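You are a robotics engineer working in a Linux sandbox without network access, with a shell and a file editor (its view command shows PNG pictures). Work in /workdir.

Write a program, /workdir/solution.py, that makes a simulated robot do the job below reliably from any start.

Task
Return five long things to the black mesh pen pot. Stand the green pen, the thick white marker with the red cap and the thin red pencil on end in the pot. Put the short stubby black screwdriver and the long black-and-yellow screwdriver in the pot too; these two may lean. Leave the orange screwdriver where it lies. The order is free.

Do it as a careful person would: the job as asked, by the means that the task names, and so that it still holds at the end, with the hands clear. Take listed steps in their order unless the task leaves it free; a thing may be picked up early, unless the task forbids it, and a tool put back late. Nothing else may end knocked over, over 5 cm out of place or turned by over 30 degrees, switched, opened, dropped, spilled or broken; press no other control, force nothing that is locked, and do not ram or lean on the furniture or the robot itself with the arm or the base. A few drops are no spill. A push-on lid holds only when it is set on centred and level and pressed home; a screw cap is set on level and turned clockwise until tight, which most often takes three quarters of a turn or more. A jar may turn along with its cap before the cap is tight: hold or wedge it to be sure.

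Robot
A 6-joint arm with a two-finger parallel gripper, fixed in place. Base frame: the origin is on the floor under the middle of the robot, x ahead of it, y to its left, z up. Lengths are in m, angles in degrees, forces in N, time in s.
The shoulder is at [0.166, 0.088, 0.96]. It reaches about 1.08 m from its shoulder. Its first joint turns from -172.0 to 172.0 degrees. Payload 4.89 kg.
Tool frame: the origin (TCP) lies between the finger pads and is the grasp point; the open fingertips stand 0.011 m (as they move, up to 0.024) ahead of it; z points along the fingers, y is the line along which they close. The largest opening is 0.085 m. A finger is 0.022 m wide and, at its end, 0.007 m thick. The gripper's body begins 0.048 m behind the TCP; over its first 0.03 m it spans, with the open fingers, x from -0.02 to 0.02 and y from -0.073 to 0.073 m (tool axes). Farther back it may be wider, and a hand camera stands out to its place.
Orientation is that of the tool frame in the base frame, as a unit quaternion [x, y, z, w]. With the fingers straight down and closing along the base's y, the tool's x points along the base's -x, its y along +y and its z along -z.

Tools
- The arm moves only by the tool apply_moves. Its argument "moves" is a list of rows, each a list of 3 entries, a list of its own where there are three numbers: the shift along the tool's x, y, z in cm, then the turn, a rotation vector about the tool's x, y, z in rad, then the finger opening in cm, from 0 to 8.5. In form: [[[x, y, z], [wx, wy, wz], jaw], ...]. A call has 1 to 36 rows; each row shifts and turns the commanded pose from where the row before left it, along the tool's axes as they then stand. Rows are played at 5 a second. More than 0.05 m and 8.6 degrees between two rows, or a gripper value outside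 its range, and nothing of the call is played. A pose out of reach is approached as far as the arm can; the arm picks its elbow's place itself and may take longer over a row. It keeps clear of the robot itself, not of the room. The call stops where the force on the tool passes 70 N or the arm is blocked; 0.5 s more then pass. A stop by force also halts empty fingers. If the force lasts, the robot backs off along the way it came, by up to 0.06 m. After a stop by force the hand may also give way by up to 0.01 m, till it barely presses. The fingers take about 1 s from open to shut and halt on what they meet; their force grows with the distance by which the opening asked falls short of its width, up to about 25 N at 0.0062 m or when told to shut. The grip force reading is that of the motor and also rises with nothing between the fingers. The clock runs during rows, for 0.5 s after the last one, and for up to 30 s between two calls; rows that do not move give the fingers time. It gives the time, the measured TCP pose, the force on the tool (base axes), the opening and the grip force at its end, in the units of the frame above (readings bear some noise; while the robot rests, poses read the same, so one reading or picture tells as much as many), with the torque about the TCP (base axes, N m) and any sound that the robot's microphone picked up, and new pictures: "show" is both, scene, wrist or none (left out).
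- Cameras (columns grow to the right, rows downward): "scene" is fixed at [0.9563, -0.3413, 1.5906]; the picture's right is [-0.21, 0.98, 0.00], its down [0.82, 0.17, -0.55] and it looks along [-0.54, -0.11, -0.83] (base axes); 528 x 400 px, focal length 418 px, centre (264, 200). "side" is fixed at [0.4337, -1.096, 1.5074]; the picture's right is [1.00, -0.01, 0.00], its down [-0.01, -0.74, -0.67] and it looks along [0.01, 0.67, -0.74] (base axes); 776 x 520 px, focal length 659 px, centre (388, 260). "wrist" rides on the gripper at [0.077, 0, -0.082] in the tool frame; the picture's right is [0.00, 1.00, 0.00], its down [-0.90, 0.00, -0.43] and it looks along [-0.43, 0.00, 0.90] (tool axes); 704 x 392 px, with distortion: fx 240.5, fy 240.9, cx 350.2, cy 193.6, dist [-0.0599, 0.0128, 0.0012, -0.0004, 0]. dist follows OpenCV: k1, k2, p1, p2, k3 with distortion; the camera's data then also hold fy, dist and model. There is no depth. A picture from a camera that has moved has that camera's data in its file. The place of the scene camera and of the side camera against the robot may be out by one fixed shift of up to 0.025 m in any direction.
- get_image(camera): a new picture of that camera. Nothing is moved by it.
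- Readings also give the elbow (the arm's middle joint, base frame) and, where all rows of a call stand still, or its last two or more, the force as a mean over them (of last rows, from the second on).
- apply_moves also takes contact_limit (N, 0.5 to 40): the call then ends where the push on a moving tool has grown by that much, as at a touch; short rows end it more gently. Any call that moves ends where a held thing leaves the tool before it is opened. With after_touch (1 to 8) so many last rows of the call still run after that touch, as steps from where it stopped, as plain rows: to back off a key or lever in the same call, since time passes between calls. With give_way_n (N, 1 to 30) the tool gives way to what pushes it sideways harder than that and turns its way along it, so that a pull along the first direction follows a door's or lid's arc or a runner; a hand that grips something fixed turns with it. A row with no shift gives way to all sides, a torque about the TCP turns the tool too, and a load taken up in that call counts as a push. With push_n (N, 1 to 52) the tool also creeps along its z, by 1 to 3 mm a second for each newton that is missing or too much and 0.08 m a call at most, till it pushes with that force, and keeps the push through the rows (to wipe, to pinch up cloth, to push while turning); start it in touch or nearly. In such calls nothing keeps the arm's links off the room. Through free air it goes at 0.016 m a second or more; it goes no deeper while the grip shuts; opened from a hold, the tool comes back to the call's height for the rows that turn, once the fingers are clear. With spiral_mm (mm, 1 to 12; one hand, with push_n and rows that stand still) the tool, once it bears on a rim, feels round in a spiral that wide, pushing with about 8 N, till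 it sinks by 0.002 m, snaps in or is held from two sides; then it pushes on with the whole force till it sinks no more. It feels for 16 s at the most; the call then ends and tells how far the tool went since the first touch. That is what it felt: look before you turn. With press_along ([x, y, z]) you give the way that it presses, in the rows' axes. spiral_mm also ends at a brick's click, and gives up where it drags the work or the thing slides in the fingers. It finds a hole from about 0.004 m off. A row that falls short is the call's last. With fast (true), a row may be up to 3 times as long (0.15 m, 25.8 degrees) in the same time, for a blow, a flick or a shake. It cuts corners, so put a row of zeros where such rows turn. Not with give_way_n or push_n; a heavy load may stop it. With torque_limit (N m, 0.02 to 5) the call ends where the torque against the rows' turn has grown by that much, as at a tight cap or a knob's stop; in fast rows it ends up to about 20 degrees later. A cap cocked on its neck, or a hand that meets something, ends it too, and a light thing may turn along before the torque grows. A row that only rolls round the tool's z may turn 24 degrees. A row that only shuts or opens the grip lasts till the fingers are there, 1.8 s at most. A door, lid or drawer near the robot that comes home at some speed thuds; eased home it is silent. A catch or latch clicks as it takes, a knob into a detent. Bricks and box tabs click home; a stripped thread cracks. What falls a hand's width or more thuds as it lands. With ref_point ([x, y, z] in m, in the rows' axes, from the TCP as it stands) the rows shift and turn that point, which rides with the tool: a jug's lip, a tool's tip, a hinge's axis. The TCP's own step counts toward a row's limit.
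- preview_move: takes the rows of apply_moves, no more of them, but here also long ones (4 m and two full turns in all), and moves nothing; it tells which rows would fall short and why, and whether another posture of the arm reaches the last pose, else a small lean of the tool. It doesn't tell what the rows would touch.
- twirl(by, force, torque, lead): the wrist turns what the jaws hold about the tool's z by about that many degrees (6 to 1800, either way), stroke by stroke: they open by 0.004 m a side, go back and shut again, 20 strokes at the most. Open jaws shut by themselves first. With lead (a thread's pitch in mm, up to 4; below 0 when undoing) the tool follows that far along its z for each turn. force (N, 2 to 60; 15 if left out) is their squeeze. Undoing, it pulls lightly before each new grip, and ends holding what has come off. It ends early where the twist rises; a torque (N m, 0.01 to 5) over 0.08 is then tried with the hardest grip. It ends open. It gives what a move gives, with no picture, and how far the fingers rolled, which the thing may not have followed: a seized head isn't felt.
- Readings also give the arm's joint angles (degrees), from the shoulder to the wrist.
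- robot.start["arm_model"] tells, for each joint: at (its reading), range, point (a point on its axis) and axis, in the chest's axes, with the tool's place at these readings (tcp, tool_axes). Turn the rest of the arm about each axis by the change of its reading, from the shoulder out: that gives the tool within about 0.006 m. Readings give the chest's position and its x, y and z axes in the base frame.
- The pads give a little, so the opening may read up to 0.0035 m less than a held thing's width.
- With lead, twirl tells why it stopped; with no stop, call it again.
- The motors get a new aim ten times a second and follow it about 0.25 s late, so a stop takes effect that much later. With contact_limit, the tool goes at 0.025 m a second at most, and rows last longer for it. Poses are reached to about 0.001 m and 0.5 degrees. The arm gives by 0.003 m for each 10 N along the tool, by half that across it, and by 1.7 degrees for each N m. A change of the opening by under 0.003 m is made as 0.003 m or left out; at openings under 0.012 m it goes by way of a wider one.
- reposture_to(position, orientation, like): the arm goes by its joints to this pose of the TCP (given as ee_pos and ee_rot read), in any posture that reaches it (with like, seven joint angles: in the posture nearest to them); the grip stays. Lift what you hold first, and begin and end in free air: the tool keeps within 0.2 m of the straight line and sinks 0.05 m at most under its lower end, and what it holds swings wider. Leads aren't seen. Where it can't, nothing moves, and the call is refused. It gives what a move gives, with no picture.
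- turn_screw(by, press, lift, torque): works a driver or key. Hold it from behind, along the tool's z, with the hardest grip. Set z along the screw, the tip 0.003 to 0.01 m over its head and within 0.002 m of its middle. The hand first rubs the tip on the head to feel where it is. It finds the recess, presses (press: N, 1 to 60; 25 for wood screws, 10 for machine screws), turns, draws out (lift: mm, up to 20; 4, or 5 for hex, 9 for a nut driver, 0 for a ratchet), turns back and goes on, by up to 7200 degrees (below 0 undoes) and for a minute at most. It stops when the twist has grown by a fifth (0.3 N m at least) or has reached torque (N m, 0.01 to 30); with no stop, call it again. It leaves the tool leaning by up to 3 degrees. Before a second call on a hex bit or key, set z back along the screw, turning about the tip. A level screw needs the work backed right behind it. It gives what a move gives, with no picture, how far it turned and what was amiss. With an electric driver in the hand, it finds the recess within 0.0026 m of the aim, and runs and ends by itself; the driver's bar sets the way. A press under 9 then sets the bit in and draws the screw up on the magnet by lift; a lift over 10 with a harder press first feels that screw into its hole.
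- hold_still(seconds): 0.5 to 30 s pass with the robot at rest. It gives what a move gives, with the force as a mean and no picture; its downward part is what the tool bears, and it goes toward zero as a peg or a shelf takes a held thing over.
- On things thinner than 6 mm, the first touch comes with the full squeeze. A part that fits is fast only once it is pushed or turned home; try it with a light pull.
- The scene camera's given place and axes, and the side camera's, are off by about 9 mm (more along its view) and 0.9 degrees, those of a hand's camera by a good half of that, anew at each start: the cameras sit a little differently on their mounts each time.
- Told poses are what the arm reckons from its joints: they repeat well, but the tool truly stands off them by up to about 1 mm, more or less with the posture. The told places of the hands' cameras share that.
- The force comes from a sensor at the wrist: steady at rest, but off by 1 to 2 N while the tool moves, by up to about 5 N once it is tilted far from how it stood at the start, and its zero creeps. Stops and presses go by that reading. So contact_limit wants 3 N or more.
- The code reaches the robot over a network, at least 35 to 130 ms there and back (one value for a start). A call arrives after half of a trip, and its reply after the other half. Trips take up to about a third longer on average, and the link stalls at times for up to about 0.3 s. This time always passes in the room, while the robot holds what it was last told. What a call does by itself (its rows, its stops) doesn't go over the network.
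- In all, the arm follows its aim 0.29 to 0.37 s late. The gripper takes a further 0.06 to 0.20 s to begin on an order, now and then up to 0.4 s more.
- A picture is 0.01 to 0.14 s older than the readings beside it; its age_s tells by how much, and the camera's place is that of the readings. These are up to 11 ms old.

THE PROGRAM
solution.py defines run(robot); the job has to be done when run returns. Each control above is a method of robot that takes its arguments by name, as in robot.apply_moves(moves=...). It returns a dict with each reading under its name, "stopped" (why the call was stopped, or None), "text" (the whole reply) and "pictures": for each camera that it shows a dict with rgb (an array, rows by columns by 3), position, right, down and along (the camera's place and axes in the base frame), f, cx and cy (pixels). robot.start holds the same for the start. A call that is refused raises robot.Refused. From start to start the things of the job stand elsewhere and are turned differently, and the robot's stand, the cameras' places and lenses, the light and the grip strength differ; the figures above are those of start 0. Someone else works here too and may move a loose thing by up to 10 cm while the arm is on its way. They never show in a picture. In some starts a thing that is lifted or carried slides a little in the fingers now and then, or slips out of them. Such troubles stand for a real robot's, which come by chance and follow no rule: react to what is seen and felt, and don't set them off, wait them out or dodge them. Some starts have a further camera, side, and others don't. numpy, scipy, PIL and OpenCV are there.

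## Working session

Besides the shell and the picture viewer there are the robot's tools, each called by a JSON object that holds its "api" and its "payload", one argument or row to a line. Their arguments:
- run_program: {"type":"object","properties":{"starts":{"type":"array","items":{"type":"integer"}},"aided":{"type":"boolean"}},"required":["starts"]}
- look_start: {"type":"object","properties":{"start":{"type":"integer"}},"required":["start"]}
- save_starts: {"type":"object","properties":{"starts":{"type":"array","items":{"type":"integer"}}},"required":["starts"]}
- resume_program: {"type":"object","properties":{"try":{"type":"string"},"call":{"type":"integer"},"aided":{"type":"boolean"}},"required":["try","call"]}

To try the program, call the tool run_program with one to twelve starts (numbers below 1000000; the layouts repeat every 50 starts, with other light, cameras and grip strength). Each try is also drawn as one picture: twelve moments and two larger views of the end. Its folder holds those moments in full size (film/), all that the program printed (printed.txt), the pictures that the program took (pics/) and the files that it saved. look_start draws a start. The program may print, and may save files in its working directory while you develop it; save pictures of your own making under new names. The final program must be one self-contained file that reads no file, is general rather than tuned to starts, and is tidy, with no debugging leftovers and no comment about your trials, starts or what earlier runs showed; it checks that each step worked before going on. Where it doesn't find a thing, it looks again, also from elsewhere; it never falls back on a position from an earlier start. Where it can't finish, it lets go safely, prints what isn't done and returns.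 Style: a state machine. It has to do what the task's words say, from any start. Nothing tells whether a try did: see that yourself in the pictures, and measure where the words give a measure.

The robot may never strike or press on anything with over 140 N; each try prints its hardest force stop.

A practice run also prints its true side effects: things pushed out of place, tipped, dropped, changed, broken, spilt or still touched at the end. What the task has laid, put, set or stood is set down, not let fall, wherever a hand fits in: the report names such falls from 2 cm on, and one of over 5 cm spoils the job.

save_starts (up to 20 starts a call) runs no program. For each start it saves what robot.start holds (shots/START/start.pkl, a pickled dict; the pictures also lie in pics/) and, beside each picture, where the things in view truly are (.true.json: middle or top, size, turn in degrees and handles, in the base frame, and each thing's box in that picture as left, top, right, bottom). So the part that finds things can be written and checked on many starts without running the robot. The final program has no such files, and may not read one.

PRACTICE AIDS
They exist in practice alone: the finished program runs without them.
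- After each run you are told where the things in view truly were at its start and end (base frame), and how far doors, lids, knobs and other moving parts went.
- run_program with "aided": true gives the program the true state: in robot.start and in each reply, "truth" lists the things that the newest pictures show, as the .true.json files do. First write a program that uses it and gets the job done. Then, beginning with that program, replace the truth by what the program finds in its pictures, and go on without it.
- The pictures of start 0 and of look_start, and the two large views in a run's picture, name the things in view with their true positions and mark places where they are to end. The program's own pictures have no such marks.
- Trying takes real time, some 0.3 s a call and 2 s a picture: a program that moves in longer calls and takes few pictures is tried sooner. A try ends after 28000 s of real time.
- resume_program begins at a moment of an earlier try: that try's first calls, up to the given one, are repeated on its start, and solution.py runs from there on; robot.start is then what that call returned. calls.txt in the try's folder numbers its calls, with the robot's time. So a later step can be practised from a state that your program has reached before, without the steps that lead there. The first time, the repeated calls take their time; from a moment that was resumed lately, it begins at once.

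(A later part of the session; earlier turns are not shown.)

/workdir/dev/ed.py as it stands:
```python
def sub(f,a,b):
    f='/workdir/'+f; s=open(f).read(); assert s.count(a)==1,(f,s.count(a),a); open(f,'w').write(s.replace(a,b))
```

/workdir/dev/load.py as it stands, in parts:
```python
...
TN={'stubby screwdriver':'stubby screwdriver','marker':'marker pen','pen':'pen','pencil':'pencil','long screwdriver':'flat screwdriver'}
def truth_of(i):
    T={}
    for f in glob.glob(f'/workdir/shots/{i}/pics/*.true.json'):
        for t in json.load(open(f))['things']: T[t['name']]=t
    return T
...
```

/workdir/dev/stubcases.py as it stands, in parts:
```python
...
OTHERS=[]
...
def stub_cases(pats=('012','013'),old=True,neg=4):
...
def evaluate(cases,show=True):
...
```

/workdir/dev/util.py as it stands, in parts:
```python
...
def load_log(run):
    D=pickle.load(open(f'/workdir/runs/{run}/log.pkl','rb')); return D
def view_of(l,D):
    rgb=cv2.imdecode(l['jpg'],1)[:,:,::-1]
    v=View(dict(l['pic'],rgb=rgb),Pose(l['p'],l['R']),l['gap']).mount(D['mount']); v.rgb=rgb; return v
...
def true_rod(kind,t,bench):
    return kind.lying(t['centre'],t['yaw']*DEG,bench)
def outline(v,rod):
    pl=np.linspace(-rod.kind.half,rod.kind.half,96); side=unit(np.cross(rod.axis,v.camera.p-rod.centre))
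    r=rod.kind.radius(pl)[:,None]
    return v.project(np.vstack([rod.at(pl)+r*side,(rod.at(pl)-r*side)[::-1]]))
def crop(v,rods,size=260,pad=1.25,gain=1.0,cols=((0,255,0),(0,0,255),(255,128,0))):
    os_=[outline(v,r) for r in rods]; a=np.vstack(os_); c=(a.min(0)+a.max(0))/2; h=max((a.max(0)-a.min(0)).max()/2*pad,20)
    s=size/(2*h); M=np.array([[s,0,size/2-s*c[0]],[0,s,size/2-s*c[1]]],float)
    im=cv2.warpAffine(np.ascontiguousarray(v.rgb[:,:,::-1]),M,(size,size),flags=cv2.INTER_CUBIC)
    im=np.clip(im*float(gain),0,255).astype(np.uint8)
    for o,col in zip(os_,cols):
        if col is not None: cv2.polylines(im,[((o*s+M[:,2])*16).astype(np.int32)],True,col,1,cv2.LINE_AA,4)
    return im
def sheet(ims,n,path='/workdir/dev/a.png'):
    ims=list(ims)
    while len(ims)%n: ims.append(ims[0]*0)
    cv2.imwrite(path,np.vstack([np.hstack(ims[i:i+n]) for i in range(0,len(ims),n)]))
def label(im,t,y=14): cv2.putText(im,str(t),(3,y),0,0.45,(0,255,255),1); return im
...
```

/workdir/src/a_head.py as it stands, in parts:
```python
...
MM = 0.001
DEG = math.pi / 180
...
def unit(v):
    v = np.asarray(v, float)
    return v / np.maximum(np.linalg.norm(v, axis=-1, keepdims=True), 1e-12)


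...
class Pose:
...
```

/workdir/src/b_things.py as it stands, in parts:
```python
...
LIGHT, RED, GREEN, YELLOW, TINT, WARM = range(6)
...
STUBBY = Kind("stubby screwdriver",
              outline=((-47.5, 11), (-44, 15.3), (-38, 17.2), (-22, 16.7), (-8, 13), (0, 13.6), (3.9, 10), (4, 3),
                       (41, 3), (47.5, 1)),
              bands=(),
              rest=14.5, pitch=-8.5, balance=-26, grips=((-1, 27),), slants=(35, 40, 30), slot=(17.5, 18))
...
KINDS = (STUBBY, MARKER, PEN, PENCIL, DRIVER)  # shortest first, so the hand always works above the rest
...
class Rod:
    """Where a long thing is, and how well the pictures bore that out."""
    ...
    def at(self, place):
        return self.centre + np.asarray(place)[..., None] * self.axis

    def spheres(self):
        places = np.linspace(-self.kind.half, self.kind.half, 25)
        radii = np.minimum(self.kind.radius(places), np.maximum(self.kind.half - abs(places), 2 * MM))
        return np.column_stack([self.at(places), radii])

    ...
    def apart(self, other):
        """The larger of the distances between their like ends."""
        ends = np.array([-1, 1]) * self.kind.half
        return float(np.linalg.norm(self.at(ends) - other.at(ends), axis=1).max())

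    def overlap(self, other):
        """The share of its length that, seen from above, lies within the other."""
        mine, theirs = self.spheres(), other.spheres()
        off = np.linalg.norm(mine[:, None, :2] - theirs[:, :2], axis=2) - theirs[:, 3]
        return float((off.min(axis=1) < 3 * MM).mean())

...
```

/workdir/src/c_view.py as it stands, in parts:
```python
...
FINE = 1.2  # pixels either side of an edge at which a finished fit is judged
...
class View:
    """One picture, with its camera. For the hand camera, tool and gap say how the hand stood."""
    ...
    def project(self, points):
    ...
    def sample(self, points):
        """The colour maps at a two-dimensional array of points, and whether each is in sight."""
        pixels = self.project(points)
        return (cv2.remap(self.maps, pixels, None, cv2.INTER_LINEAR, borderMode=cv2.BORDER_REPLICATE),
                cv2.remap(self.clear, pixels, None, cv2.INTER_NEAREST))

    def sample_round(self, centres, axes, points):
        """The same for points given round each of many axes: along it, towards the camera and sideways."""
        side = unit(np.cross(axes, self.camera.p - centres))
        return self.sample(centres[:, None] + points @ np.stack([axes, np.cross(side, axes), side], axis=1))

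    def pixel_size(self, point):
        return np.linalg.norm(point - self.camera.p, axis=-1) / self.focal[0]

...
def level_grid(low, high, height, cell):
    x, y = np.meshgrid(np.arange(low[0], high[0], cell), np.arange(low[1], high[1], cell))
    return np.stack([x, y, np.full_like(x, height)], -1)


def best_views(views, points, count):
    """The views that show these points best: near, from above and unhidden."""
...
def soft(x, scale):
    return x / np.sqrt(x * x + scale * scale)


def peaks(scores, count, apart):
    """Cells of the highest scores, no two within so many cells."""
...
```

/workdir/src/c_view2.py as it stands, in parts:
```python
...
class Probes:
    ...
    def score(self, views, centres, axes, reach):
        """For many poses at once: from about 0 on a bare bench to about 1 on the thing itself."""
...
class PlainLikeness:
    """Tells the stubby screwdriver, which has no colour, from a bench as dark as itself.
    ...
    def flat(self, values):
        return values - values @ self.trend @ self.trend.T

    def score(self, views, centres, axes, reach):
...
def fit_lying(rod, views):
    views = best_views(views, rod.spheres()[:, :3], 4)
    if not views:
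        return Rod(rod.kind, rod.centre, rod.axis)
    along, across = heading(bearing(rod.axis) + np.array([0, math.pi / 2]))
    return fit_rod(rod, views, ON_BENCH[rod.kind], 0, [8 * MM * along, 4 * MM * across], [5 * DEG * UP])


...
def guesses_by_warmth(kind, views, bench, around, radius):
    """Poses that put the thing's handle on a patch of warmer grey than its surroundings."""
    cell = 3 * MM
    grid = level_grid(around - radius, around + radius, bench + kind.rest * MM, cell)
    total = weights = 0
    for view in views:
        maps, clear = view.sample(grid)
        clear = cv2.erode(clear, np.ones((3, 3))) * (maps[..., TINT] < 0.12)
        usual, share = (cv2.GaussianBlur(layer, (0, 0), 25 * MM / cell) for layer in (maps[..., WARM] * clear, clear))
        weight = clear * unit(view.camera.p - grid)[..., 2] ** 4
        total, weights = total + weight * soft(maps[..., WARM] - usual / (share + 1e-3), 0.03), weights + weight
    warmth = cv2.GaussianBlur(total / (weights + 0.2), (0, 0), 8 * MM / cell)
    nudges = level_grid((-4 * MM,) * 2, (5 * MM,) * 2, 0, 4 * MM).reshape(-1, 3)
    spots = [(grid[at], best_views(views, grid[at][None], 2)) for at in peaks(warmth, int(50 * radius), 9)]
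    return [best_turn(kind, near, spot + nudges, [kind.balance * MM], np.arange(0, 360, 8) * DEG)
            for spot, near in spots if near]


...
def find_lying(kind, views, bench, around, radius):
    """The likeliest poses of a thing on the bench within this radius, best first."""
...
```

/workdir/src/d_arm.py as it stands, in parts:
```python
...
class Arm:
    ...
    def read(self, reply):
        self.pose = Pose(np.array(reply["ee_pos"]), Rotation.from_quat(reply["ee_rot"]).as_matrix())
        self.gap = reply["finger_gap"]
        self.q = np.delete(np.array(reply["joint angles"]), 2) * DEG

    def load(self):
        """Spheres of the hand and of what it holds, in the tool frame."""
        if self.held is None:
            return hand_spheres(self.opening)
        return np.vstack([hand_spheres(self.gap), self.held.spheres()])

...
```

```bash
cd /workdir && cat dev/load.py dev/t_survey.py dev/ed.py dev/mk.sh; cat > dev/t23.py <<'EOF'
exec(open('/workdir/dev/util.py').read())
D=load_log('016_start23'); L=[l for l in D['log'] if l['state']=='survey']
V=[view_of(l,D) for l in L]
T={}
for l in L: T.update(l['truth'])
t=T['stubby screwdriver']; tr=true_rod(STUBBY,t,D['bench'])
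print(tr.centre, fit_lying(tr,V).score)
c=np.mean([T[k]['centre'] for k in T],axis=0)
rods=find_lying(STUBBY,V,D['bench'],np.array([0.53,-0.47,0.75]),0.55)
for r in rods: print(r.centre.round(3),round(r.score,2))
for k in T: print(k,T[k]['centre'])
ims=[]
for r in (tr,rods[0]):
    for v in (best_views(V,r.spheres()[:,:3],4)*4)[:4]: ims.append(crop(v,[r],pad=2.5,gain=1.4))
sheet(ims,4)
EOF
python3 dev/t23.py
```

```text
import glob,pickle,json,sys,time
import numpy as np
for _f in sorted(glob.glob('/workdir/src/*.py')): exec(compile(open(_f).read(),_f,'exec'))
TN={'stubby screwdriver':'stubby screwdriver','marker':'marker pen','pen':'pen','pencil':'pencil','long screwdriver':'flat screwdriver'}
def truth_of(i):
    T={}
    for f in glob.glob(f'/workdir/shots/{i}/pics/*.true.json'):
        for t in json.load(open(f))['things']: T[t['name']]=t
    return T
def start_of(i): return pickle.load(open(f'/workdir/shots/{i}/start.pkl','rb'))
exec(open('/workdir/dev/load.py').read())
import os
def loadcal(f):
    D=pickle.load(open(f,'rb')); views=[View(l['pic'],Pose(l['p'],l['R']),l['gap']) for l in D['log']]
    i=int(f.split('start')[1].split('/')[0]); T=truth_of(i%50); cf=f.replace('log.pkl','cal.pkl')
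    if not os.path.exists(cf): pickle.dump(calibrate(views,0.75),open(cf,'wb'))
    m,bench,n=pickle.load(open(cf,'rb'))
    for v in views: v.mount(m)
    return D,views,T,bench,i
if __name__=='__main__':
  for f in sorted(glob.glob(sys.argv[1])):
    D,views,T,bench,i=loadcal(f); t0=time.time()
    p,sc=find_pot(views,bench,D['centre'],0.55)
    s='%d pot %.2f %.1f'%(i,sc,np.linalg.norm((p-T['pen pot']['centre'])[:2])*1000)
    for k in KINDS:
        g=find_lying(k,views,bench,D['centre'],0.6); t=T[TN[k.name]]; u=heading(t['yaw']*DEG); b=g[0]; e=(b.centre-t['centre'])*1000
        wrong=[r.score for r in g if np.linalg.norm(r.centre-t['centre'])>0.02 or r.axis@u<0]+[0]
        s+=' | %.2f(%.2f) %.0f %.0f %.0f'%(b.score,wrong[0],e@u,e@np.cross(UP,u),(bearing(b.axis)/DEG-t['yaw']+180)%360-180)
    print(s,'%.0fs'%(time.time()-t0))
def sub(f,a,b):
    f='/workdir/'+f; s=open(f).read(); assert s.count(a)==1,(f,s.count(a),a); open(f,'w').write(s.replace(a,b))
cd /workdir; cat src/*.py dev/trace.py > solution.py; python3 -c "import ast;ast.parse(open('/workdir/solution.py').read())"
[ 0.428      -0.597       0.76500818] 0.4900405496249106
[ 0.592 -0.952  0.765] 0.59
[ 0.512 -0.888  0.765] 0.39
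[ 0.185 -0.601  0.765] 0.36
[ 0.119 -0.64   0.765] 0.33
[ 0.155 -0.644  0.765] 0.33
[ 0.598 -0.352  0.765] 0.29
[ 0.071 -0.6    0.765] 0.25
[ 0.346 -0.894  0.765] 0.21
down arrow key [0.906, -0.732, 0.762]
pen [0.774, -0.324, 0.755]
up arrow key [0.911, -0.741, 0.763]
stubby screwdriver [0.428, -0.597, 0.766]
Alt Gr key [0.958, -0.705, 0.762]
Slash key [0.938, -0.739, 0.764]
flat screwdriver [0.286, -0.606, 0.765]
right arrow key [0.89, -0.743, 0.762]
right Ctrl key [0.94, -0.717, 0.762]
pen pot [0.409, -0.761, 0.799]
desk mat [0.915, -0.709, 0.751]
pencil [0.398, -0.394, 0.754]
marker pen [0.62, -0.343, 0.759]
left arrow key [0.922, -0.723, 0.762]
memory card [0.654, -0.728, 0.751]
parts scale tare button [0.085, -0.634, 0.769]
blue backup stick [0.587, -0.775, 0.754]
cross screwdriver [0.338, -0.935, 0.765]
white data plug at the switch [0.515, -0.926, 0.765]
parts scale [0.14, -0.72, 0.759]
orange rescue stick [0.577, -0.822, 0.754]
network switch [0.5, -0.973, 0.765]
pliers [0.201, -0.902, 0.758]
brass spacer [0.643, -0.847, 0.753]
spare drive [0.65, -0.788, 0.751]
```

View /workdir/dev/a.png

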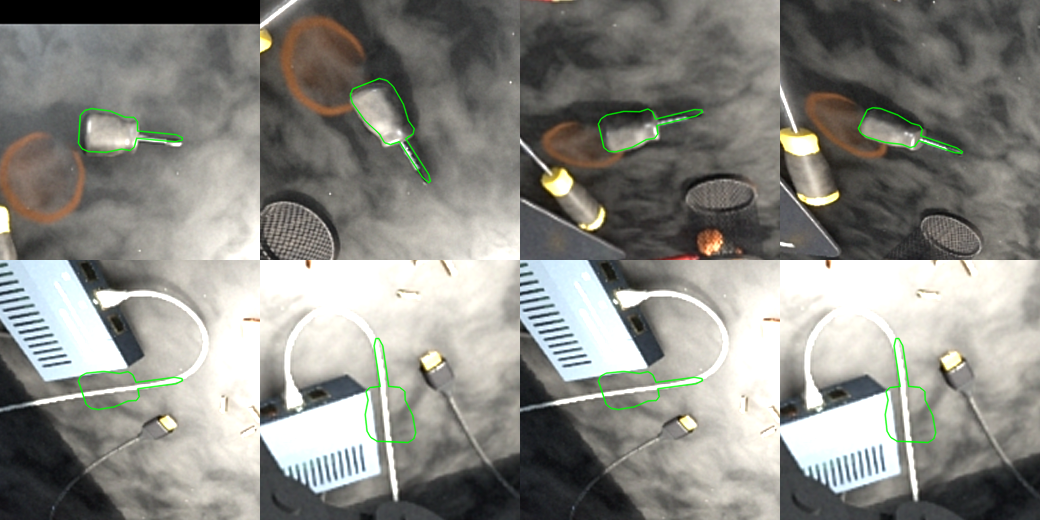

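```bash
cd /workdir && cat dev/stubcases.py; cat dev/t_stub4.py | head -60; ls runs | cut -d_ -f1 | uniq -c; ls runs/*/log.pkl | cut -d/ -f2 | tr '\n' ' '; df -h /workdir | tail -1
```

```text
exec(open('/workdir/dev/util.py').read())
OTHERS=[]
def others(T,b):
    OTHERS[:]=[true_rod(k,T[TN[k.name]],b) for k in KINDS[1:] if TN[k.name] in T and T[TN[k.name]]['centre'][2]<0.78]
def stub_cases(pats=('012','013'),old=True,neg=4):
    if old:
      for f in sorted(glob.glob('/workdir/runs/006_start*/log.pkl')):
        D=pickle.load(open(f,'rb')); i=int(f.split('start')[1].split('/')[0]); m,bench,n=pickle.load(open(f.replace('log.pkl','cal.pkl'),'rb'))
        others(truth_of(i),bench)
        yield 'survey','o%d'%i,[View(l['pic'],Pose(l['p'],l['R']),l['gap']).mount(m) for l in D['log']],bench,D['centre'],0.55,true_rod(STUBBY,truth_of(i)[STUBBY.name],bench)
    for name,D in all_logs(pats):
        b=D['bench']; k=0
        if not old:
            ls=[l for l in D['log'] if l['state']=='survey']; T={}
            for l in ls: T.update(l['truth'])
            if STUBBY.name in T:
                others(T,b); c=np.array([T[TN[q.name]]['centre'] for q in KINDS[1:] if TN[q.name] in T]); yield 'survey',name,[view_of(l,D) for l in ls],b,(c.min(0)+c.max(0))/2,0.55,true_rod(STUBBY,T[STUBBY.name],b)
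        for l in D['log']:
            if l['state']!='approach' or TN[l['kind']] not in l['truth']: continue
            c=np.array(l['truth'][TN[l['kind']]]['centre'])
            others(l['truth'],b)
            if l['kind']==STUBBY.name: yield 'close','%s:%d'%(name,l['n']),[view_of(l,D)],b,c,NEARBY,true_rod(STUBBY,l['truth'][STUBBY.name],b)
            elif k<2*neg:
                k+=1
                if k%2==(len(name)+l['n']//50)%2: yield 'neg','%s:%d'%(name,l['n']),[view_of(l,D)],b,c,NEARBY,None
def evaluate(cases,show=True):
    R=[]
    for typ,name,views,bench,around,radius,tr in cases:
        g=find_lying(STUBBY,views,bench,around,radius)
        g=[r for r in g if all(r.overlap(o)<0.3 for o in OTHERS)]
        wrong=max([r.score for r in g if tr is None or r.apart(tr)>0.03]+[0]); right=[r for r in g if tr is not None and r.apart(tr)<0.03]
        loc=fit_lying(tr,views) if tr is not None else None
        e=(loc.centre-tr.centre)*1000 if loc else None
        R.append(dict(typ=typ,name=name,wrong=wrong,found=right[0].score if right else 0,loc=loc and loc.score,along=loc and e@tr.axis,side=loc and e@np.cross(UP,tr.axis),yaw=loc and np.cross(tr.axis,loc.axis)[2]/DEG,g=g))
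    for typ in ('survey','close','neg'):
        r=[x for x in R if x['typ']==typ]
        if not r: continue
        f=lambda k,fmt='%.0f',m=100: ' '.join(fmt%(v*m) for v in sorted(x[k] for x in r))
        print(typ,'wrong',' '.join(f('wrong').split()[-8:]))
        if typ!='neg':
            print('   found',' '.join(f('found').split()[:12]),'| local',' '.join(f('loc').split()[:12]),'median %.0f'%(100*np.median([x['loc'] for x in r])))
            for k in ('along','side','yaw'): v=np.array([x[k] for x in r]); print('   %s %.1f±%.1f max %.0f'%(k,np.median(v),v.std(),abs(v).max()),end='')
            print('\n   worst margins',[(x['name'],round(x['found']-x['wrong'],2)) for x in sorted(r,key=lambda x:x['found']-x['wrong'])[:4]])
    return R
__name__='x'; exec(open('/workdir/dev/t_survey.py').read())
def loadcal(f):
    import os
    D,views=load(f); i=int(f.split('start')[1].split('/')[0]); T=truth_of(i%50)
    cf=f.replace('log.pkl','cal.pkl')
    if not os.path.exists(cf): pickle.dump(calibrate(views,0.75),open(cf,'wb'))
    m,bench,n=pickle.load(open(cf,'rb'))
    for v in views: v.mount(m)
    return D,views,T,bench,i
class Likeness:
    def __init__(self, kind):
        s, w = (a.ravel() * MM for a in np.meshgrid(np.arange(-60, 20, 3), np.arange(-24, 25, 3)))
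        places = np.linspace(-kind.half, kind.half, 96)
        places = places[kind.radius(places) > 5 * MM]
        off = np.hypot(s[:, None] - places, np.maximum(abs(w)[:, None] - kind.radius(places), 0)).min(axis=1)
        handle = off < 0.6 * MM
        keep = handle | (s < 0) | (abs(w) > 4 * MM)
        light = np.where(handle, 0.4 - 0.5 * (w / kind.radius(s)) ** 2, -0.3 * np.exp(-off / (14 * MM)))
        self.patch = np.column_stack([s, np.zeros_like(s), w])[keep]
        self.patterns = {LIGHT: light[keep], WARM: 0.05 * handle[keep]}
        self.line = np.r_[11:45:3, 55:72:4][:, None] * [MM, 0, 0]
        self.on_shaft = self.line[:, 0] < kind.half
    def parts(self, views, centres, axes, reach):
        total = seen = 0
        for view in views:
            side = unit(np.cross(axes, view.camera.p - centres))
            frames = np.stack([axes, np.cross(side, axes), side], axis=1)
            pixel = float(view.pixel_size(centres[0]))
            beside = np.array([0, 0, 2.5 * MM + reach * pixel])
            values, clear = view.sample(centres[:, None] + np.vstack([self.line - beside, self.line, self.line + beside, self.patch]) @ frames)
            left, line, right, patch = np.split(values, len(self.line) * np.arange(1, 4), axis=1)
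            ridge = soft(np.maximum(abs(2 * line - left - right) - abs(left - right), 0)[..., LIGHT] / 2, 0.15)
            cool = soft(((left+right)/2-line)[...,WARM],0.03)
            basis = np.linalg.qr(self.patch + [0, 1, 0])[0]
            cues=[]
            for layer,noise in ((LIGHT,0.05),(WARM,0.008)):
                x, p = (a - a @ basis @ basis.T for a in (patch[..., layer], self.patterns[layer]))
                cues += [x @ unit(p) / np.sqrt((x * x).sum(axis=1) + len(p) * noise ** 2), x.std(axis=1)]
            cues += [ridge[:, self.on_shaft].mean(axis=1), cool[:,self.on_shaft].mean(axis=1), ridge[:, ~self.on_shaft].mean(axis=1)]
            wt = clear.mean(axis=1)**4*(1.05-(axes[0]@unit(view.camera.p-centres[0]))**2)**2/pixel*MM
            total=total+wt*np.array(cues); seen=seen+wt
        return total/(seen+0.02)
    def score(self,*a):
        l,loud,w,hot,r,c,past=self.parts(*a)
        return (l+w+r+2*np.minimum(np.minimum(l,w),r))/5+0.15*c-0.3*past-np.maximum(loud-0.35,0)-3*np.maximum(hot-0.05,0)
PROBES[STUBBY]=Likeness(STUBBY)
def guesses_by_warmth(kind, views, bench, low, high):
    cell=3*MM
    grid=level_grid(low,high,bench+kind.rest*MM,cell)
    total=weights=0
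    for view in views:
        maps,clear=view.sample(grid)
        clear=cv2.erode(clear,np.ones((3,3)))*(maps[...,TINT]<0.12)
        def blur(x,size): return cv2.GaussianBlur(x*clear,(0,0),size/cell)/(cv2.GaussianBlur(clear,(0,0),size/cell)+1e-3)
        weight=clear*unit(view.camera.p-grid)[...,2].astype(np.float32)**4
        total=total+weight*soft(maps[...,WARM]-blur(maps[...,WARM],25*MM),0.03); weights=weights+weight
    warm=total/(weights+0.2)
    warm=cv2.GaussianBlur(warm,(0,0),8*MM/cell)
    angles=np.arange(0,360,8)*DEG; out=[]
    for c in peaks(warm,25,9):
      1 003
      1 004
      1 005
     10 006
      1 007
      3 008
      1 009
      1 010
      1 011
      2 012
      6 013
      8 014
      6 015
      6 016
003_start0 006_start0 006_start1 006_start2 006_start3 006_start4 006_start5 006_start6 006_start7 006_start8 006_start9 009_start0 012_start0 012_start1 013_start2 013_start3 013_start4 013_start5 013_start6 013_start7 014_start10 014_start11 014_start12 014_start13 014_start14 014_start15 014_start8 014_start9 015_start13 015_start15 015_start16 015_start17 015_start18 015_start19 016_start18 016_start19 016_start20 016_start21 016_start22 016_start23 /dev/vda        252G  5.6G   76G   7% /
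```

```bash
cd /workdir && cat > dev/t_where.py <<'EOF'
exec(open('/workdir/dev/load.py').read())
import os
R=[]
for i in range(40):
    if not os.path.exists(f'/workdir/shots/{i}'): continue
    T=truth_of(i)
    if not all(TN[k.name] in T for k in KINDS): print(i,'missing'); continue
    c=np.array([T[TN[k.name]]['centre'] for k in KINDS[1:]])[:,:2]; s=np.array(T[STUBBY.name]['centre'][:2]); mid=(c.min(0)+c.max(0))/2; p=np.array(T['pen pot']['centre'][:2])
    R.append((np.linalg.norm(s-mid),np.linalg.norm(c-s,axis=1).min(),np.linalg.norm(s-p),np.linalg.norm(p-mid)))
R=np.array(R)
for j,n in enumerate(('to mid','to nearest','to pot','pot to mid')): print(n,np.sort(R[:,j]*100).round().astype(int))
EOF
python3 dev/t_where.py
cat > dev/t_stub5.py <<'EOF'
exec(open('/workdir/dev/stubcases.py').read())
import multiprocessing as mp
def one(a):
    cases=list(stub_cases((a,),old=False,neg=2)) if a!='old' else list(stub_cases((),old=True))
    return cases
if __name__=='__main__':
    def gen():
        yield from stub_cases((),old=True)
        yield from stub_cases(('012','013','014','015','016'),old=False,neg=2)
    R=evaluate(gen())
    for x in R:
        if x['typ']=='survey' and (x['found']-x['wrong']<0.15): print(x['name'],'found %.2f loc %.2f wrong %.2f'%(x['found'],x['loc'],x['wrong']))
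EOF
time python3 dev/t_stub5.py
```

```text
to mid [ 5  6  9 10 10 12 14 15 15 17 17 18 18 19 19 19 20 20 20 21 21 22 23 24
 24 24 24 24 24 25 25 26 26 29 35 38 38 38 42 42]
to nearest [ 7  8  9 10 11 11 12 12 12 13 13 13 13 14 14 14 14 14 14 15 16 16 16 16
 16 17 17 17 17 19 19 19 20 21 21 23 23 24 27 28]
to pot [11 13 14 16 17 22 23 23 23 24 25 26 26 26 27 27 27 29 29 31 32 32 32 32
 34 35 36 36 37 38 38 38 39 39 40 40 40 41 42 45]
pot to mid [13 15 16 17 18 18 20 20 22 23 23 23 23 24 24 24 24 25 29 30 30 30 31 31
 31 32 34 35 35 36 36 36 37 37 37 38 38 39 39 44]
survey wrong 48 51 52 52 54 55 60 61
   found 0 59 63 64 64 65 65 65 66 66 67 68 | local 49 59 63 63 64 65 66 66 67 68 68 69 median 71
   along 1.0±2.2 max 8   side -0.9±1.5 max 4   yaw -0.0±2.4 max 6
   worst margins [('016_start23', -0.6), ('015_start17', 0.11), ('014_start11', 0.19), ('014_start12', 0.19)]
close wrong 47 50 51 51 52 53 57 59
   found 0 0 0 0 0 0 0 0 0 0 0 0 | local 0 0 0 0 0 0 0 0 0 0 0 0 median 69
   along 1.8±4.7 max 34   side -0.6±2.5 max 16   yaw -0.0±3.7 max 20
   worst margins [('014_start10:145', -0.45), ('014_start11:659', -0.43), ('014_start11:506', -0.42), ('014_start11:590', -0.4)]
neg wrong 41 41 42 42 44 45 53 57
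015_start17 found 0.72 loc 0.72 wrong 0.61
016_start23 found 0.00 loc 0.49 wrong 0.60
real	3m35.552s
user	4m42.595s
sys	0m3.169s
```

```bash
cd /workdir && cat > dev/t23b.py <<'EOF'
exec(open('/workdir/dev/util.py').read())
D=load_log('016_start23'); L=[l for l in D['log'] if l['state']=='survey']
views=[view_of(l,D) for l in L]
T={}
for l in L: T.update(l['truth'])
t=T['stubby screwdriver']; tr=true_rod(STUBBY,t,D['bench']); bench=D['bench']; kind=STUBBY
around=np.array([0.53,-0.55,0.75]); radius=0.45
cell = 3 * MM
grid = level_grid(around - radius, around + radius, bench + kind.rest * MM, cell)
total = weights = 0; lt=0
for view in views:
    maps, clear = view.sample(grid)
    c0=clear.copy()
    clear = cv2.erode(clear, np.ones((3, 3))) * (maps[..., TINT] < 0.12)
    usual, share = (cv2.GaussianBlur(layer, (0, 0), 25 * MM / cell) for layer in (maps[..., WARM] * clear, clear))
    weight = clear * unit(view.camera.p - grid)[..., 2] ** 4
    total, weights = total + weight * soft(maps[..., WARM] - usual / (share + 1e-3), 0.03), weights + weight
    lt=lt+weight*maps[...,LIGHT]
raw=total/(weights+0.2)
warmth = cv2.GaussianBlur(raw, (0, 0), 8 * MM / cell)
ims=[]
for m in (raw,warmth*2):
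    im=cv2.cvtColor(np.clip(128+127*m,0,255).astype(np.uint8),cv2.COLOR_GRAY2BGR); im=cv2.resize(im,None,fx=2,fy=2)
    for r,c in peaks(warmth,27,9): cv2.circle(im,(int(2*c),int(2*r)),2,(0,0,255),-1)
    p=(tr.at(-26*MM)-grid[0,0])/cell*2; cv2.circle(im,(int(p[0]),int(p[1])),14,(0,255,0),1)
    ims.append(im)
sheet(ims,2)
EOF
python3 dev/t23b.py
```

```text
(no output)
```

View /workdir/dev/a.png

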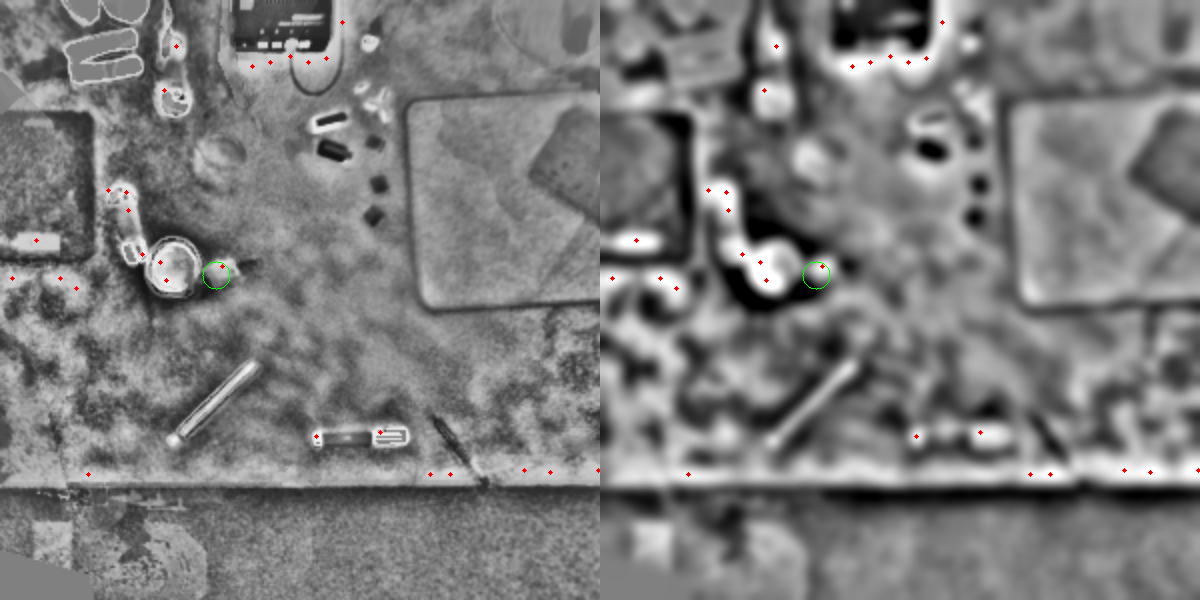

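```bash
cd /workdir && cat > dev/t_blob.py <<'EOF'
exec(open('/workdir/dev/stubcases.py').read())
import os
def gen():
    yield from stub_cases((),old=True)
    yield from stub_cases(('012','013','014','015','016'),old=False,neg=0)
cell=3*MM
if not os.path.exists('/tmp/raw.pkl'):
    out=[]
    for typ,name,views,bench,around,radius,tr in gen():
        if typ!='survey': continue
        grid = level_grid(around - radius, around + radius, bench + STUBBY.rest * MM, cell)
        raws=[]
        for sc in (25,15):
            total = weights = 0
            for view in views:
                maps, clear = view.sample(grid)
                clear = cv2.erode(clear, np.ones((3, 3))) * (maps[..., TINT] < 0.12)
                usual, share = (cv2.GaussianBlur(layer, (0, 0), sc * MM / cell) for layer in (maps[..., WARM] * clear, clear))
                weight = clear * unit(view.camera.p - grid)[..., 2] ** 4
                total, weights = total + weight * soft(maps[..., WARM] - usual / (share + 1e-3), 0.03), weights + weight
            raws.append(total/(weights+0.2))
        out.append((name,raws,grid[0,0],tr.at(-26*MM)))
    pickle.dump(out,open('/tmp/raw.pkl','wb'))
C=pickle.load(open('/tmp/raw.pkl','rb'))
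def hess(raw,s,mode):
    g=cv2.GaussianBlur(raw,(0,0),s*MM/cell)
    xx,yy,xy=(cv2.Sobel(g,-1,*o) for o in ((2,0),(0,2),(1,1)))
    if mode=='min': return -(xx+yy)/2-np.hypot((xx-yy)/2,xy)
    if mode=='det': return np.where(xx+yy<0,xx*yy-xy*xy,0)
    if mode=='half': return -(xx+yy)/2-0.6*np.hypot((xx-yy)/2,xy)
M={'gauss8':lambda r:cv2.GaussianBlur(r[0],(0,0),8*MM/cell)}
for k in (0,1):
  for s in (9,12,15):
    for mode in ('min','det','half'): M['%d %s%d'%(k,mode,s)]=lambda r,s=s,mode=mode,k=k:hess(r[k],s,mode)
for n,f in M.items():
    ranks=[];ds=[]
    for name,raws,o,h in C:
        P=np.array(peaks(f(raws),60,9))[:,::-1]*cell+o[:2]; d=np.linalg.norm(P-h[:2],axis=1)
        i=np.argmax(d<0.018) if d.min()<0.018 else 99
        ranks.append(i); ds.append(d.min()*1000)
    print(n.ljust(10),np.sort(ranks)[-10:],np.sort(ds)[-8:].round())
EOF
time python3 dev/t_blob.py
```

```text
gauss8     [ 2  3  3  3  3  4  4  6  6 18] [12. 12. 13. 13. 14. 16. 16. 18.]
0 min9     [41 99 99 99 99 99 99 99 99 99] [19. 19. 19. 20. 21. 21. 22. 22.]
0 det9     [20 22 25 30 34 47 51 99 99 99] [16. 17. 17. 17. 18. 20. 21. 22.]
0 half9    [26 35 44 58 99 99 99 99 99 99] [17. 17. 19. 19. 19. 20. 21. 24.]
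0 min12    [ 7  8  9 21 24 27 34 99 99 99] [16. 16. 17. 18. 18. 18. 19. 20.]
0 det12    [ 2  2  3  4  5  6  9 11 13 19] [14. 14. 15. 16. 16. 17. 18. 18.]
0 half12   [ 4  5  6  7  7 11 18 19 21 99] [15. 16. 16. 17. 18. 18. 18. 18.]
0 min15    [ 4  4  4  5 11 15 21 24 40 99] [13. 13. 14. 15. 15. 16. 17. 20.]
0 det15    [2 3 4 4 4 4 5 5 8 9] [11. 11. 12. 12. 13. 15. 16. 18.]
0 half15   [ 3  3  4  5  5  5  7 10 11 13] [12. 12. 13. 13. 15. 16. 16. 18.]
1 min9     [99 99 99 99 99 99 99 99 99 99] [19. 19. 19. 19. 19. 20. 21. 21.]
1 det9     [28 36 38 99 99 99 99 99 99 99] [18. 18. 18. 19. 19. 20. 21. 21.]
1 half9    [29 33 38 99 99 99 99 99 99 99] [17. 18. 19. 19. 19. 21. 21. 22.]
1 min12    [ 7  7  8  8 10 13 19 32 32 99] [16. 17. 17. 17. 17. 18. 18. 18.]
1 det12    [ 4  4  5  5  8  8 11 19 31 99] [15. 15. 15. 16. 16. 16. 17. 18.]
1 half12   [ 5  5  6  6 10 10 14 24 31 99] [15. 15. 15. 16. 16. 17. 18. 18.]
1 min15    [ 4  4  5  5  5 11 13 25 99 99] [15. 15. 16. 16. 17. 17. 19. 20.]
1 det15    [ 2  3  3  3  3  3  4  5  9 15] [12. 12. 13. 13. 13. 15. 16. 17.]
1 half15   [ 2  3  3  4  4  4  6  8 10 99] [12. 13. 13. 15. 15. 16. 17. 21.]
real	0m29.897s
user	0m29.048s
sys	0m2.039s
```

```bash
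cd /workdir && python3 - <<'EOF'
exec(open('dev/ed.py').read())
sub('src/c_view2.py',"""    nudges = level_grid((-4 * MM,) * 2, (5 * MM,) * 2, 0, 4 * MM).reshape(-1, 3)
    spots =""","""    nudges = level_grid((-12 * MM,) * 2, (13 * MM,) * 2, 0, 6 * MM).reshape(-1, 3)
    spots =""")
sub('src/c_view2.py',"np.arange(0, 360, 8) * DEG)","np.arange(0, 360, 10) * DEG)")
EOF
cat > dev/t_cues.py <<'EOF'
# collects candidate poses (true and false) of the stubby, with the views they were seen in
exec(open('/workdir/dev/stubcases.py').read())
import os
def cases(pats,old):
    if old: yield from stub_cases((),old=True)
    for c in stub_cases(pats,old=False,neg=3):
        if c[6] is not None and c[0]=='close' and (best_views(c[2],c[6].spheres()[:,:3],1)==[] ): continue
        yield c
def slim(v,rod):
    # crop the view round the rod
    px=v.project(rod.at(np.array([-0.12,0.12]))); lo=np.maximum(px.min(0)-70,0).astype(int); hi=np.minimum(px.max(0)+70,v.clear.shape[::-1]).astype(int)
    w=dict(v.__dict__); w['maps']=v.maps[lo[1]:hi[1],lo[0]:hi[0]].astype(np.float16); w['clear']=v.clear[lo[1]:hi[1],lo[0]:hi[0]].astype(np.uint8); w['middle']=v.middle-lo; w.pop('rgb',None)
    w['camera']=(v.camera.p,v.camera.R); w['told']=w['tool']=None
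    if hasattr(v,'rgb'): w['rgb']=v.rgb[lo[1]:hi[1],lo[0]:hi[0]].copy()
    return w
tag=sys.argv[1]; out=[]; cnt={}
for typ,name,views,bench,around,radius,tr in cases(tuple(sys.argv[2:]),tag=='a'):
    key=name.split(':')[0]+typ; cnt[key]=cnt.get(key,0)+1
    if cnt[key]>4: continue
    g=[r for r in find_lying(STUBBY,views,bench,around,radius) if all(r.overlap(o)<0.3 for o in OTHERS)]
    items=[(0,r) for r in g if (tr is None or r.apart(tr)>0.04)][:3]
    if tr is not None:
        loc=fit_lying(tr,views); items.append((1,loc))
        if not any(r.apart(tr)<0.03 for r in g): print('missed',typ,name,round(loc.score,2))
    for y,r in items:
        vs=best_views(views,r.spheres()[:,:3],4)
        if vs and r.score>0.2: out.append(dict(typ=typ,name=name,y=y,c=r.centre,a=r.axis,score=r.score,views=[slim(v,r) for v in vs],near=tr is not None and np.linalg.norm(r.at(-0.026)-tr.at(-0.026))<0.03))
pickle.dump(out,open(f'/tmp/cues_{tag}.pkl','wb')); print(len(out))
EOF
(python3 dev/t_cues.py a 012 013 016 > /tmp/a.txt &  python3 dev/t_cues.py b 014 015 > /tmp/b.txt; wait); cat /tmp/a.txt /tmp/b.txt
```

```text
360
missed close 014_start10:119 0.11
missed close 014_start10:145 0.25
334
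```

```bash
cd /workdir && cat > dev/t10.py <<'EOF'
exec(open('/workdir/dev/util.py').read())
D=load_log('014_start10'); ims=[]
for l in D['log']:
    if l['n'] in (119,145):
        v=view_of(l,D); t=l['truth']['stubby screwdriver']; print(l['n'],l['state'],t); ims.append(crop(v,[true_rod(STUBBY,t,D['bench'])],pad=2,size=400))
sheet(ims,2)
EOF
python3 dev/t10.py; grep -n -i stub runs/014_start10/trace.txt | head -30 | cut -c1-150
```

```text
119 approach {'name': 'stubby screwdriver', 'centre': [0.774, 0.501, 0.8], 'size': [0.095, 0.036, 0.033], 'yaw': 178.0, 'tilt': 95, 'foot_top_z': [0.749, 0.852], 'handles': [[0.781, 0.502, 0.775]]}
145 approach {'name': 'stubby screwdriver', 'centre': [0.774, 0.501, 0.8], 'size': [0.095, 0.036, 0.033], 'yaw': 178.0, 'tilt': 95, 'foot_top_z': [0.749, 0.852], 'handles': [[0.781, 0.502, 0.775]]}
6:  20    38 survey   locate stub 0.72 [0.436 0.484] err 1 -2 -2 yaw -0
8:  22    52 approach locate stub 0.70 [0.431 0.483] err -3 -2 -2 yaw -1
9:  25    57 approach locate stub 0.70 [0.433 0.484] err -1 -2 -2 yaw -1
10:  26    59 approach stub end -1 slant 40 potting 1 -> take
24:  49    97 verify     stub 0.50 lean 4 az 55 err 0 -1 1 yaw -163 true 30
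41:  78   145 verify     stub 0.47 lean 1 az -2 err 1 0 -0 yaw 141 true 30
60: 117   213 verify   locate stub 0.57 [0.887 0.386] err 123 -109 -18 yaw 179
63: 119   219 approach locate stub NO [0.36, 0.35, 0.26]
64: 119   219 approach stub end 1 slant 75 potting 0 -> recover
65: 121   222 approach locate stub NO [0.32, 0.31, 0.24]
66: 124   230 approach locate stub NO [0.37, 0.34, 0.32]
67: 124   230 approach TROUBLE stub Trouble('the stubby screwdriver is not where it was seen') gap 52.8 at [0.859 0.39  0.816]
68: 129   243 search   locate stub NO [0.37, 0.33, 0.32]
69: 143   272 search   locate stub 0.49 [0.586 0.153] err 332 -217 13 yaw 97
70: 145   279 approach locate stub NO [0.53, 0.22, 0.19]
71: 145   279 approach TROUBLE stub Trouble('the stubby screwdriver is not where it was seen') gap 24.0 at [0.589 0.106 0.886]
72: 149   286 search   locate stub 0.45 [ 0.678 -0.053] err -510 -211 -112 yaw -120
73: 151   290 approach locate stub NO [0.36, 0.35, 0.35]
74: 151   290 approach TROUBLE stub Trouble('the stubby screwdriver is not where it was seen') gap 24.0 at [ 0.702 -0.013  0.884]
75: 155   298 search   locate stub NO [0.37, 0.35, 0.33]
76: 169   329 search   locate stub NO [0.53, 0.48, 0.43]
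77: 178   349 search   TROUBLE stub Trouble('the arm fell short of where it was sent') gap 24.0 at [-0.     0.436  1.103]
78: 182   359 search   locate stub NO [0.39, 0.38, 0.3]
79: 196   390 search   locate stub NO [0.49, 0.46, 0.36]
80: 205   409 search   TROUBLE stub Trouble('the arm fell short of where it was sent') gap 24.0 at [-0.     0.435  1.104]
81: 209   420 search   locate stub NO [0.36, 0.34, 0.34]
82: 223   452 search   locate stub NO [0.57, 0.45, 0.38]
83: 232   472 search   TROUBLE stub Trouble('the arm fell short of where it was sent') gap 24.0 at [-0.     0.434  1.104]
84: 236   482 search   locate stub NO [0.35, 0.35, 0.34]
85: 250   514 search   locate stub NO [0.51, 0.48, 0.47]
```

View /workdir/dev/a.png

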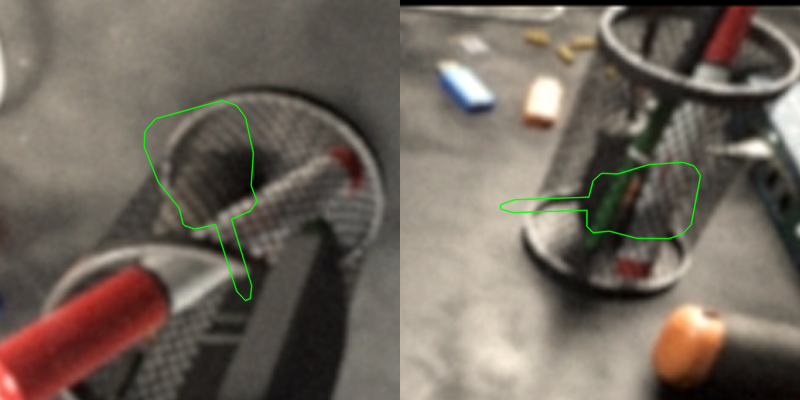

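```bash
cd /workdir && cat > dev/t_cues2.py <<'EOF'
exec(open('/workdir/dev/util.py').read())
def unslim(w):
    v=View.__new__(View); v.__dict__.update(w); v.maps=w['maps'].astype(np.float32); v.clear=w['clear'].astype(np.float32); v.camera=Pose(*w['camera']); return v
C=[c for t in sorted(glob.glob('/tmp/cues_*.pkl')) for c in pickle.load(open(t,'rb')) if not c['name'].startswith('014_start10:')]
for c in C: c['V']=[unslim(w) for w in c['views']]
P=PlainLikeness(STUBBY); kind=STUBBY
def cues(c,reach=FINE):
    self=P; centres=c['c'][None]; axes=c['a'][None]; total=seen=0
    back=np.r_[-72:-52:4][:,None]*[MM,0,0]; hl=np.r_[-40:0:4][:,None]*[MM,0,0]
    for view in c['V']:
        pixel=float(view.pixel_size(centres[0])); beside=np.array([0,0,2.5*MM+reach*pixel])
        S=lambda pts: view.sample_round(centres,axes,pts)
        def ridge(line,b=beside):
            l,m,r=(S(line+k*b)[0] for k in (-1,0,1)); rise=m-(l+r)/2
            return soft(np.maximum(abs(rise)-abs(l-r)/2,0)[...,LIGHT],0.15),rise
        rg,rise=ridge(self.line); near,crest,far=(S(f)[0] for f in self.flanks); patch,cl=S(self.patch)
        grey=cl*(patch[...,TINT]<0.15); usual=(grey*patch[...,WARM]).sum(axis=1,keepdims=True)/(grey.sum(axis=1,keepdims=True)+1e-3)
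        warmth=self.flat(grey*(patch[...,WARM]-usual)); glow=warmth.std(axis=1)
        pl=np.arange(-42,0,3)*MM
        inner=np.vstack([np.column_stack([pl,0*pl,k*kind.radius(pl)]) for k in (-0.6,-0.3,0,0.3,0.6)])
        vi=S(inner)[0][0]; wi=np.median(vi[:,WARM]); li=vi[:,LIGHT]
        sides=[np.vstack([np.column_stack([pl,0*pl,s*(kind.radius(pl)+d*MM)]) for d in (4,7,10)]) for s in (-1,1)]
        sides.append(np.array([[x*MM,0,y*MM] for x in (-54,-57,-60) for y in range(-12,13,3)])); sides.append(np.array([[x*MM,0,y*MM] for x in (10,14,18) for y in (-15,-12,-9,9,12,15)]))
        ws=np.array([wi-np.median(S(s)[0][0][:,WARM]) for s in sides])
        d=dict(warm=warmth@self.silhouette/np.hypot(glow,0.008)/math.sqrt(len(self.patch)),glow=glow,rounded=soft((crest-(near+far)/2)[...,LIGHT],0.2).mean(axis=1),
          shaft=rg[:,self.on_shaft].mean(axis=1),beyond=rg[:,~self.on_shaft].mean(axis=1),steely=soft(-rise[:,self.on_shaft,WARM],0.03).mean(axis=1),tint=soft(crest[...,TINT],0.2).mean(axis=1),sharp=self.outline.score([view],centres,axes,reach),
          behind=ridge(back)[0].mean(),hridge=ridge(hl)[0].mean(),wmed=np.median(soft(ws,0.03)),wmin=soft(ws,0.03).min(),wmean=soft(ws,0.03).mean(),
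          wspread=np.median(abs(vi[:,WARM]-wi))*30, lalong=li.reshape(5,-1).std(axis=1).mean(), shaft_lo=np.sort(rg[0,self.on_shaft])[:6].mean(), bright=soft(rise[:,self.on_shaft,LIGHT],0.15).mean(),
          r2=soft((crest-np.maximum(near,far))[...,LIGHT],0.2).mean(), wmag=np.median(ws))
        clear=S(np.vstack([self.line-beside,self.line,self.line+beside,*self.flanks]))[1]
        broad=1.05-(axes@unit(view.camera.p-centres[0]))**2; w=float((clear.mean(axis=1)**6*broad**2*MM/pixel)[0])
        total=total+w*np.array([float(np.ravel(x)[0]) for x in d.values()]); seen+=w
    return dict(zip(d,total/(seen+0.03)))
F=[cues(c) for c in C]; names=list(F[0]); X=np.array([[f[n] for n in names] for f in F]); y=np.array([c['y'] for c in C]); near=np.array([c['near'] for c in C])&(y==0); sc=np.array([c['score'] for c in C])
pickle.dump((names,X,y,near,sc,[(c['typ'],c['name']) for c in C]),open('/tmp/X.pkl','wb'))
if __name__=='__main__':
    hard=(y==0)&~near&(sc>0.4); print(y.sum(),hard.sum())
    for j,n in enumerate(names):
        print(n.ljust(9),'pos',np.percentile(X[y==1,j],[0,5,50,95,100]).round(2),' hard neg',np.percentile(X[hard,j],[0,10,50,90,100]).round(2))
    idx=np.where((y==0)&~near)[0]; idx=idx[np.argsort(-sc[idx])][:24]; ims=[]
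    for i in idx:
        v=C[i]['V'][0]
        if hasattr(v,'rgb'): ims.append(label(crop(v,[Rod(STUBBY,C[i]['c'],C[i]['a'])],size=190,pad=1.6,gain=1.3),'%.2f %s'%(sc[i],C[i]['typ'])))
    sheet(ims,6)
EOF
python3 dev/t_cues2.py
```

```text
122 64
warm      pos [0.01 0.33 0.61 0.82 0.89]  hard neg [0.12 0.25 0.38 0.5  0.57]
glow      pos [0.02 0.02 0.03 0.05 0.06]  hard neg [0.01 0.02 0.04 0.07 0.08]
rounded   pos [0.51 0.8  0.89 0.93 0.95]  hard neg [-0.01  0.29  0.58  0.85  0.91]
shaft     pos [0.52 0.64 0.84 0.95 0.96]  hard neg [0.37 0.42 0.6  0.87 0.95]
beyond    pos [0.   0.   0.01 0.09 0.14]  hard neg [0.   0.   0.01 0.07 0.17]
steely    pos [-0.26  0.02  0.42  0.8   0.89]  hard neg [-0.21  0.1   0.62  0.84  0.96]
tint      pos [0. 0. 0. 0. 0.]  hard neg [0.   0.   0.   0.18 0.25]
sharp     pos [0.14 0.32 0.57 0.8  0.87]  hard neg [0.08 0.16 0.27 0.41 0.49]
behind    pos [0.   0.   0.02 0.12 0.23]  hard neg [0.   0.   0.09 0.39 0.74]
hridge    pos [0.   0.   0.03 0.19 0.45]  hard neg [0.   0.02 0.08 0.35 0.84]
wmed      pos [0.19 0.4  0.83 0.94 0.95]  hard neg [-0.35 -0.06  0.6   0.82  0.91]
wmin      pos [-0.64 -0.15  0.68  0.93  0.95]  hard neg [-0.97 -0.53  0.1   0.65  0.9 ]
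wmean     pos [0.22 0.42 0.81 0.94 0.95]  hard neg [-0.15  0.09  0.53  0.77  0.9 ]
wspread   pos [0.22 0.27 0.48 0.85 1.66]  hard neg [0.07 0.13 0.38 2.4  2.99]
lalong    pos [0.05 0.06 0.1  0.16 0.25]  hard neg [0.06 0.09 0.17 0.29 0.54]
shaft_lo  pos [0.15 0.44 0.76 0.94 0.96]  hard neg [0.01 0.13 0.42 0.83 0.94]
bright    pos [0.09 0.16 0.46 0.96 0.97]  hard neg [-0.96 -0.79  0.52  0.81  0.95]
r2        pos [-0.68 -0.08  0.75  0.88  0.91]  hard neg [-0.64 -0.39  0.21  0.8   0.86]
wmag      pos [0.01 0.02 0.05 0.11 0.13]  hard neg [-0.01 -0.    0.03  0.12  0.23]
```

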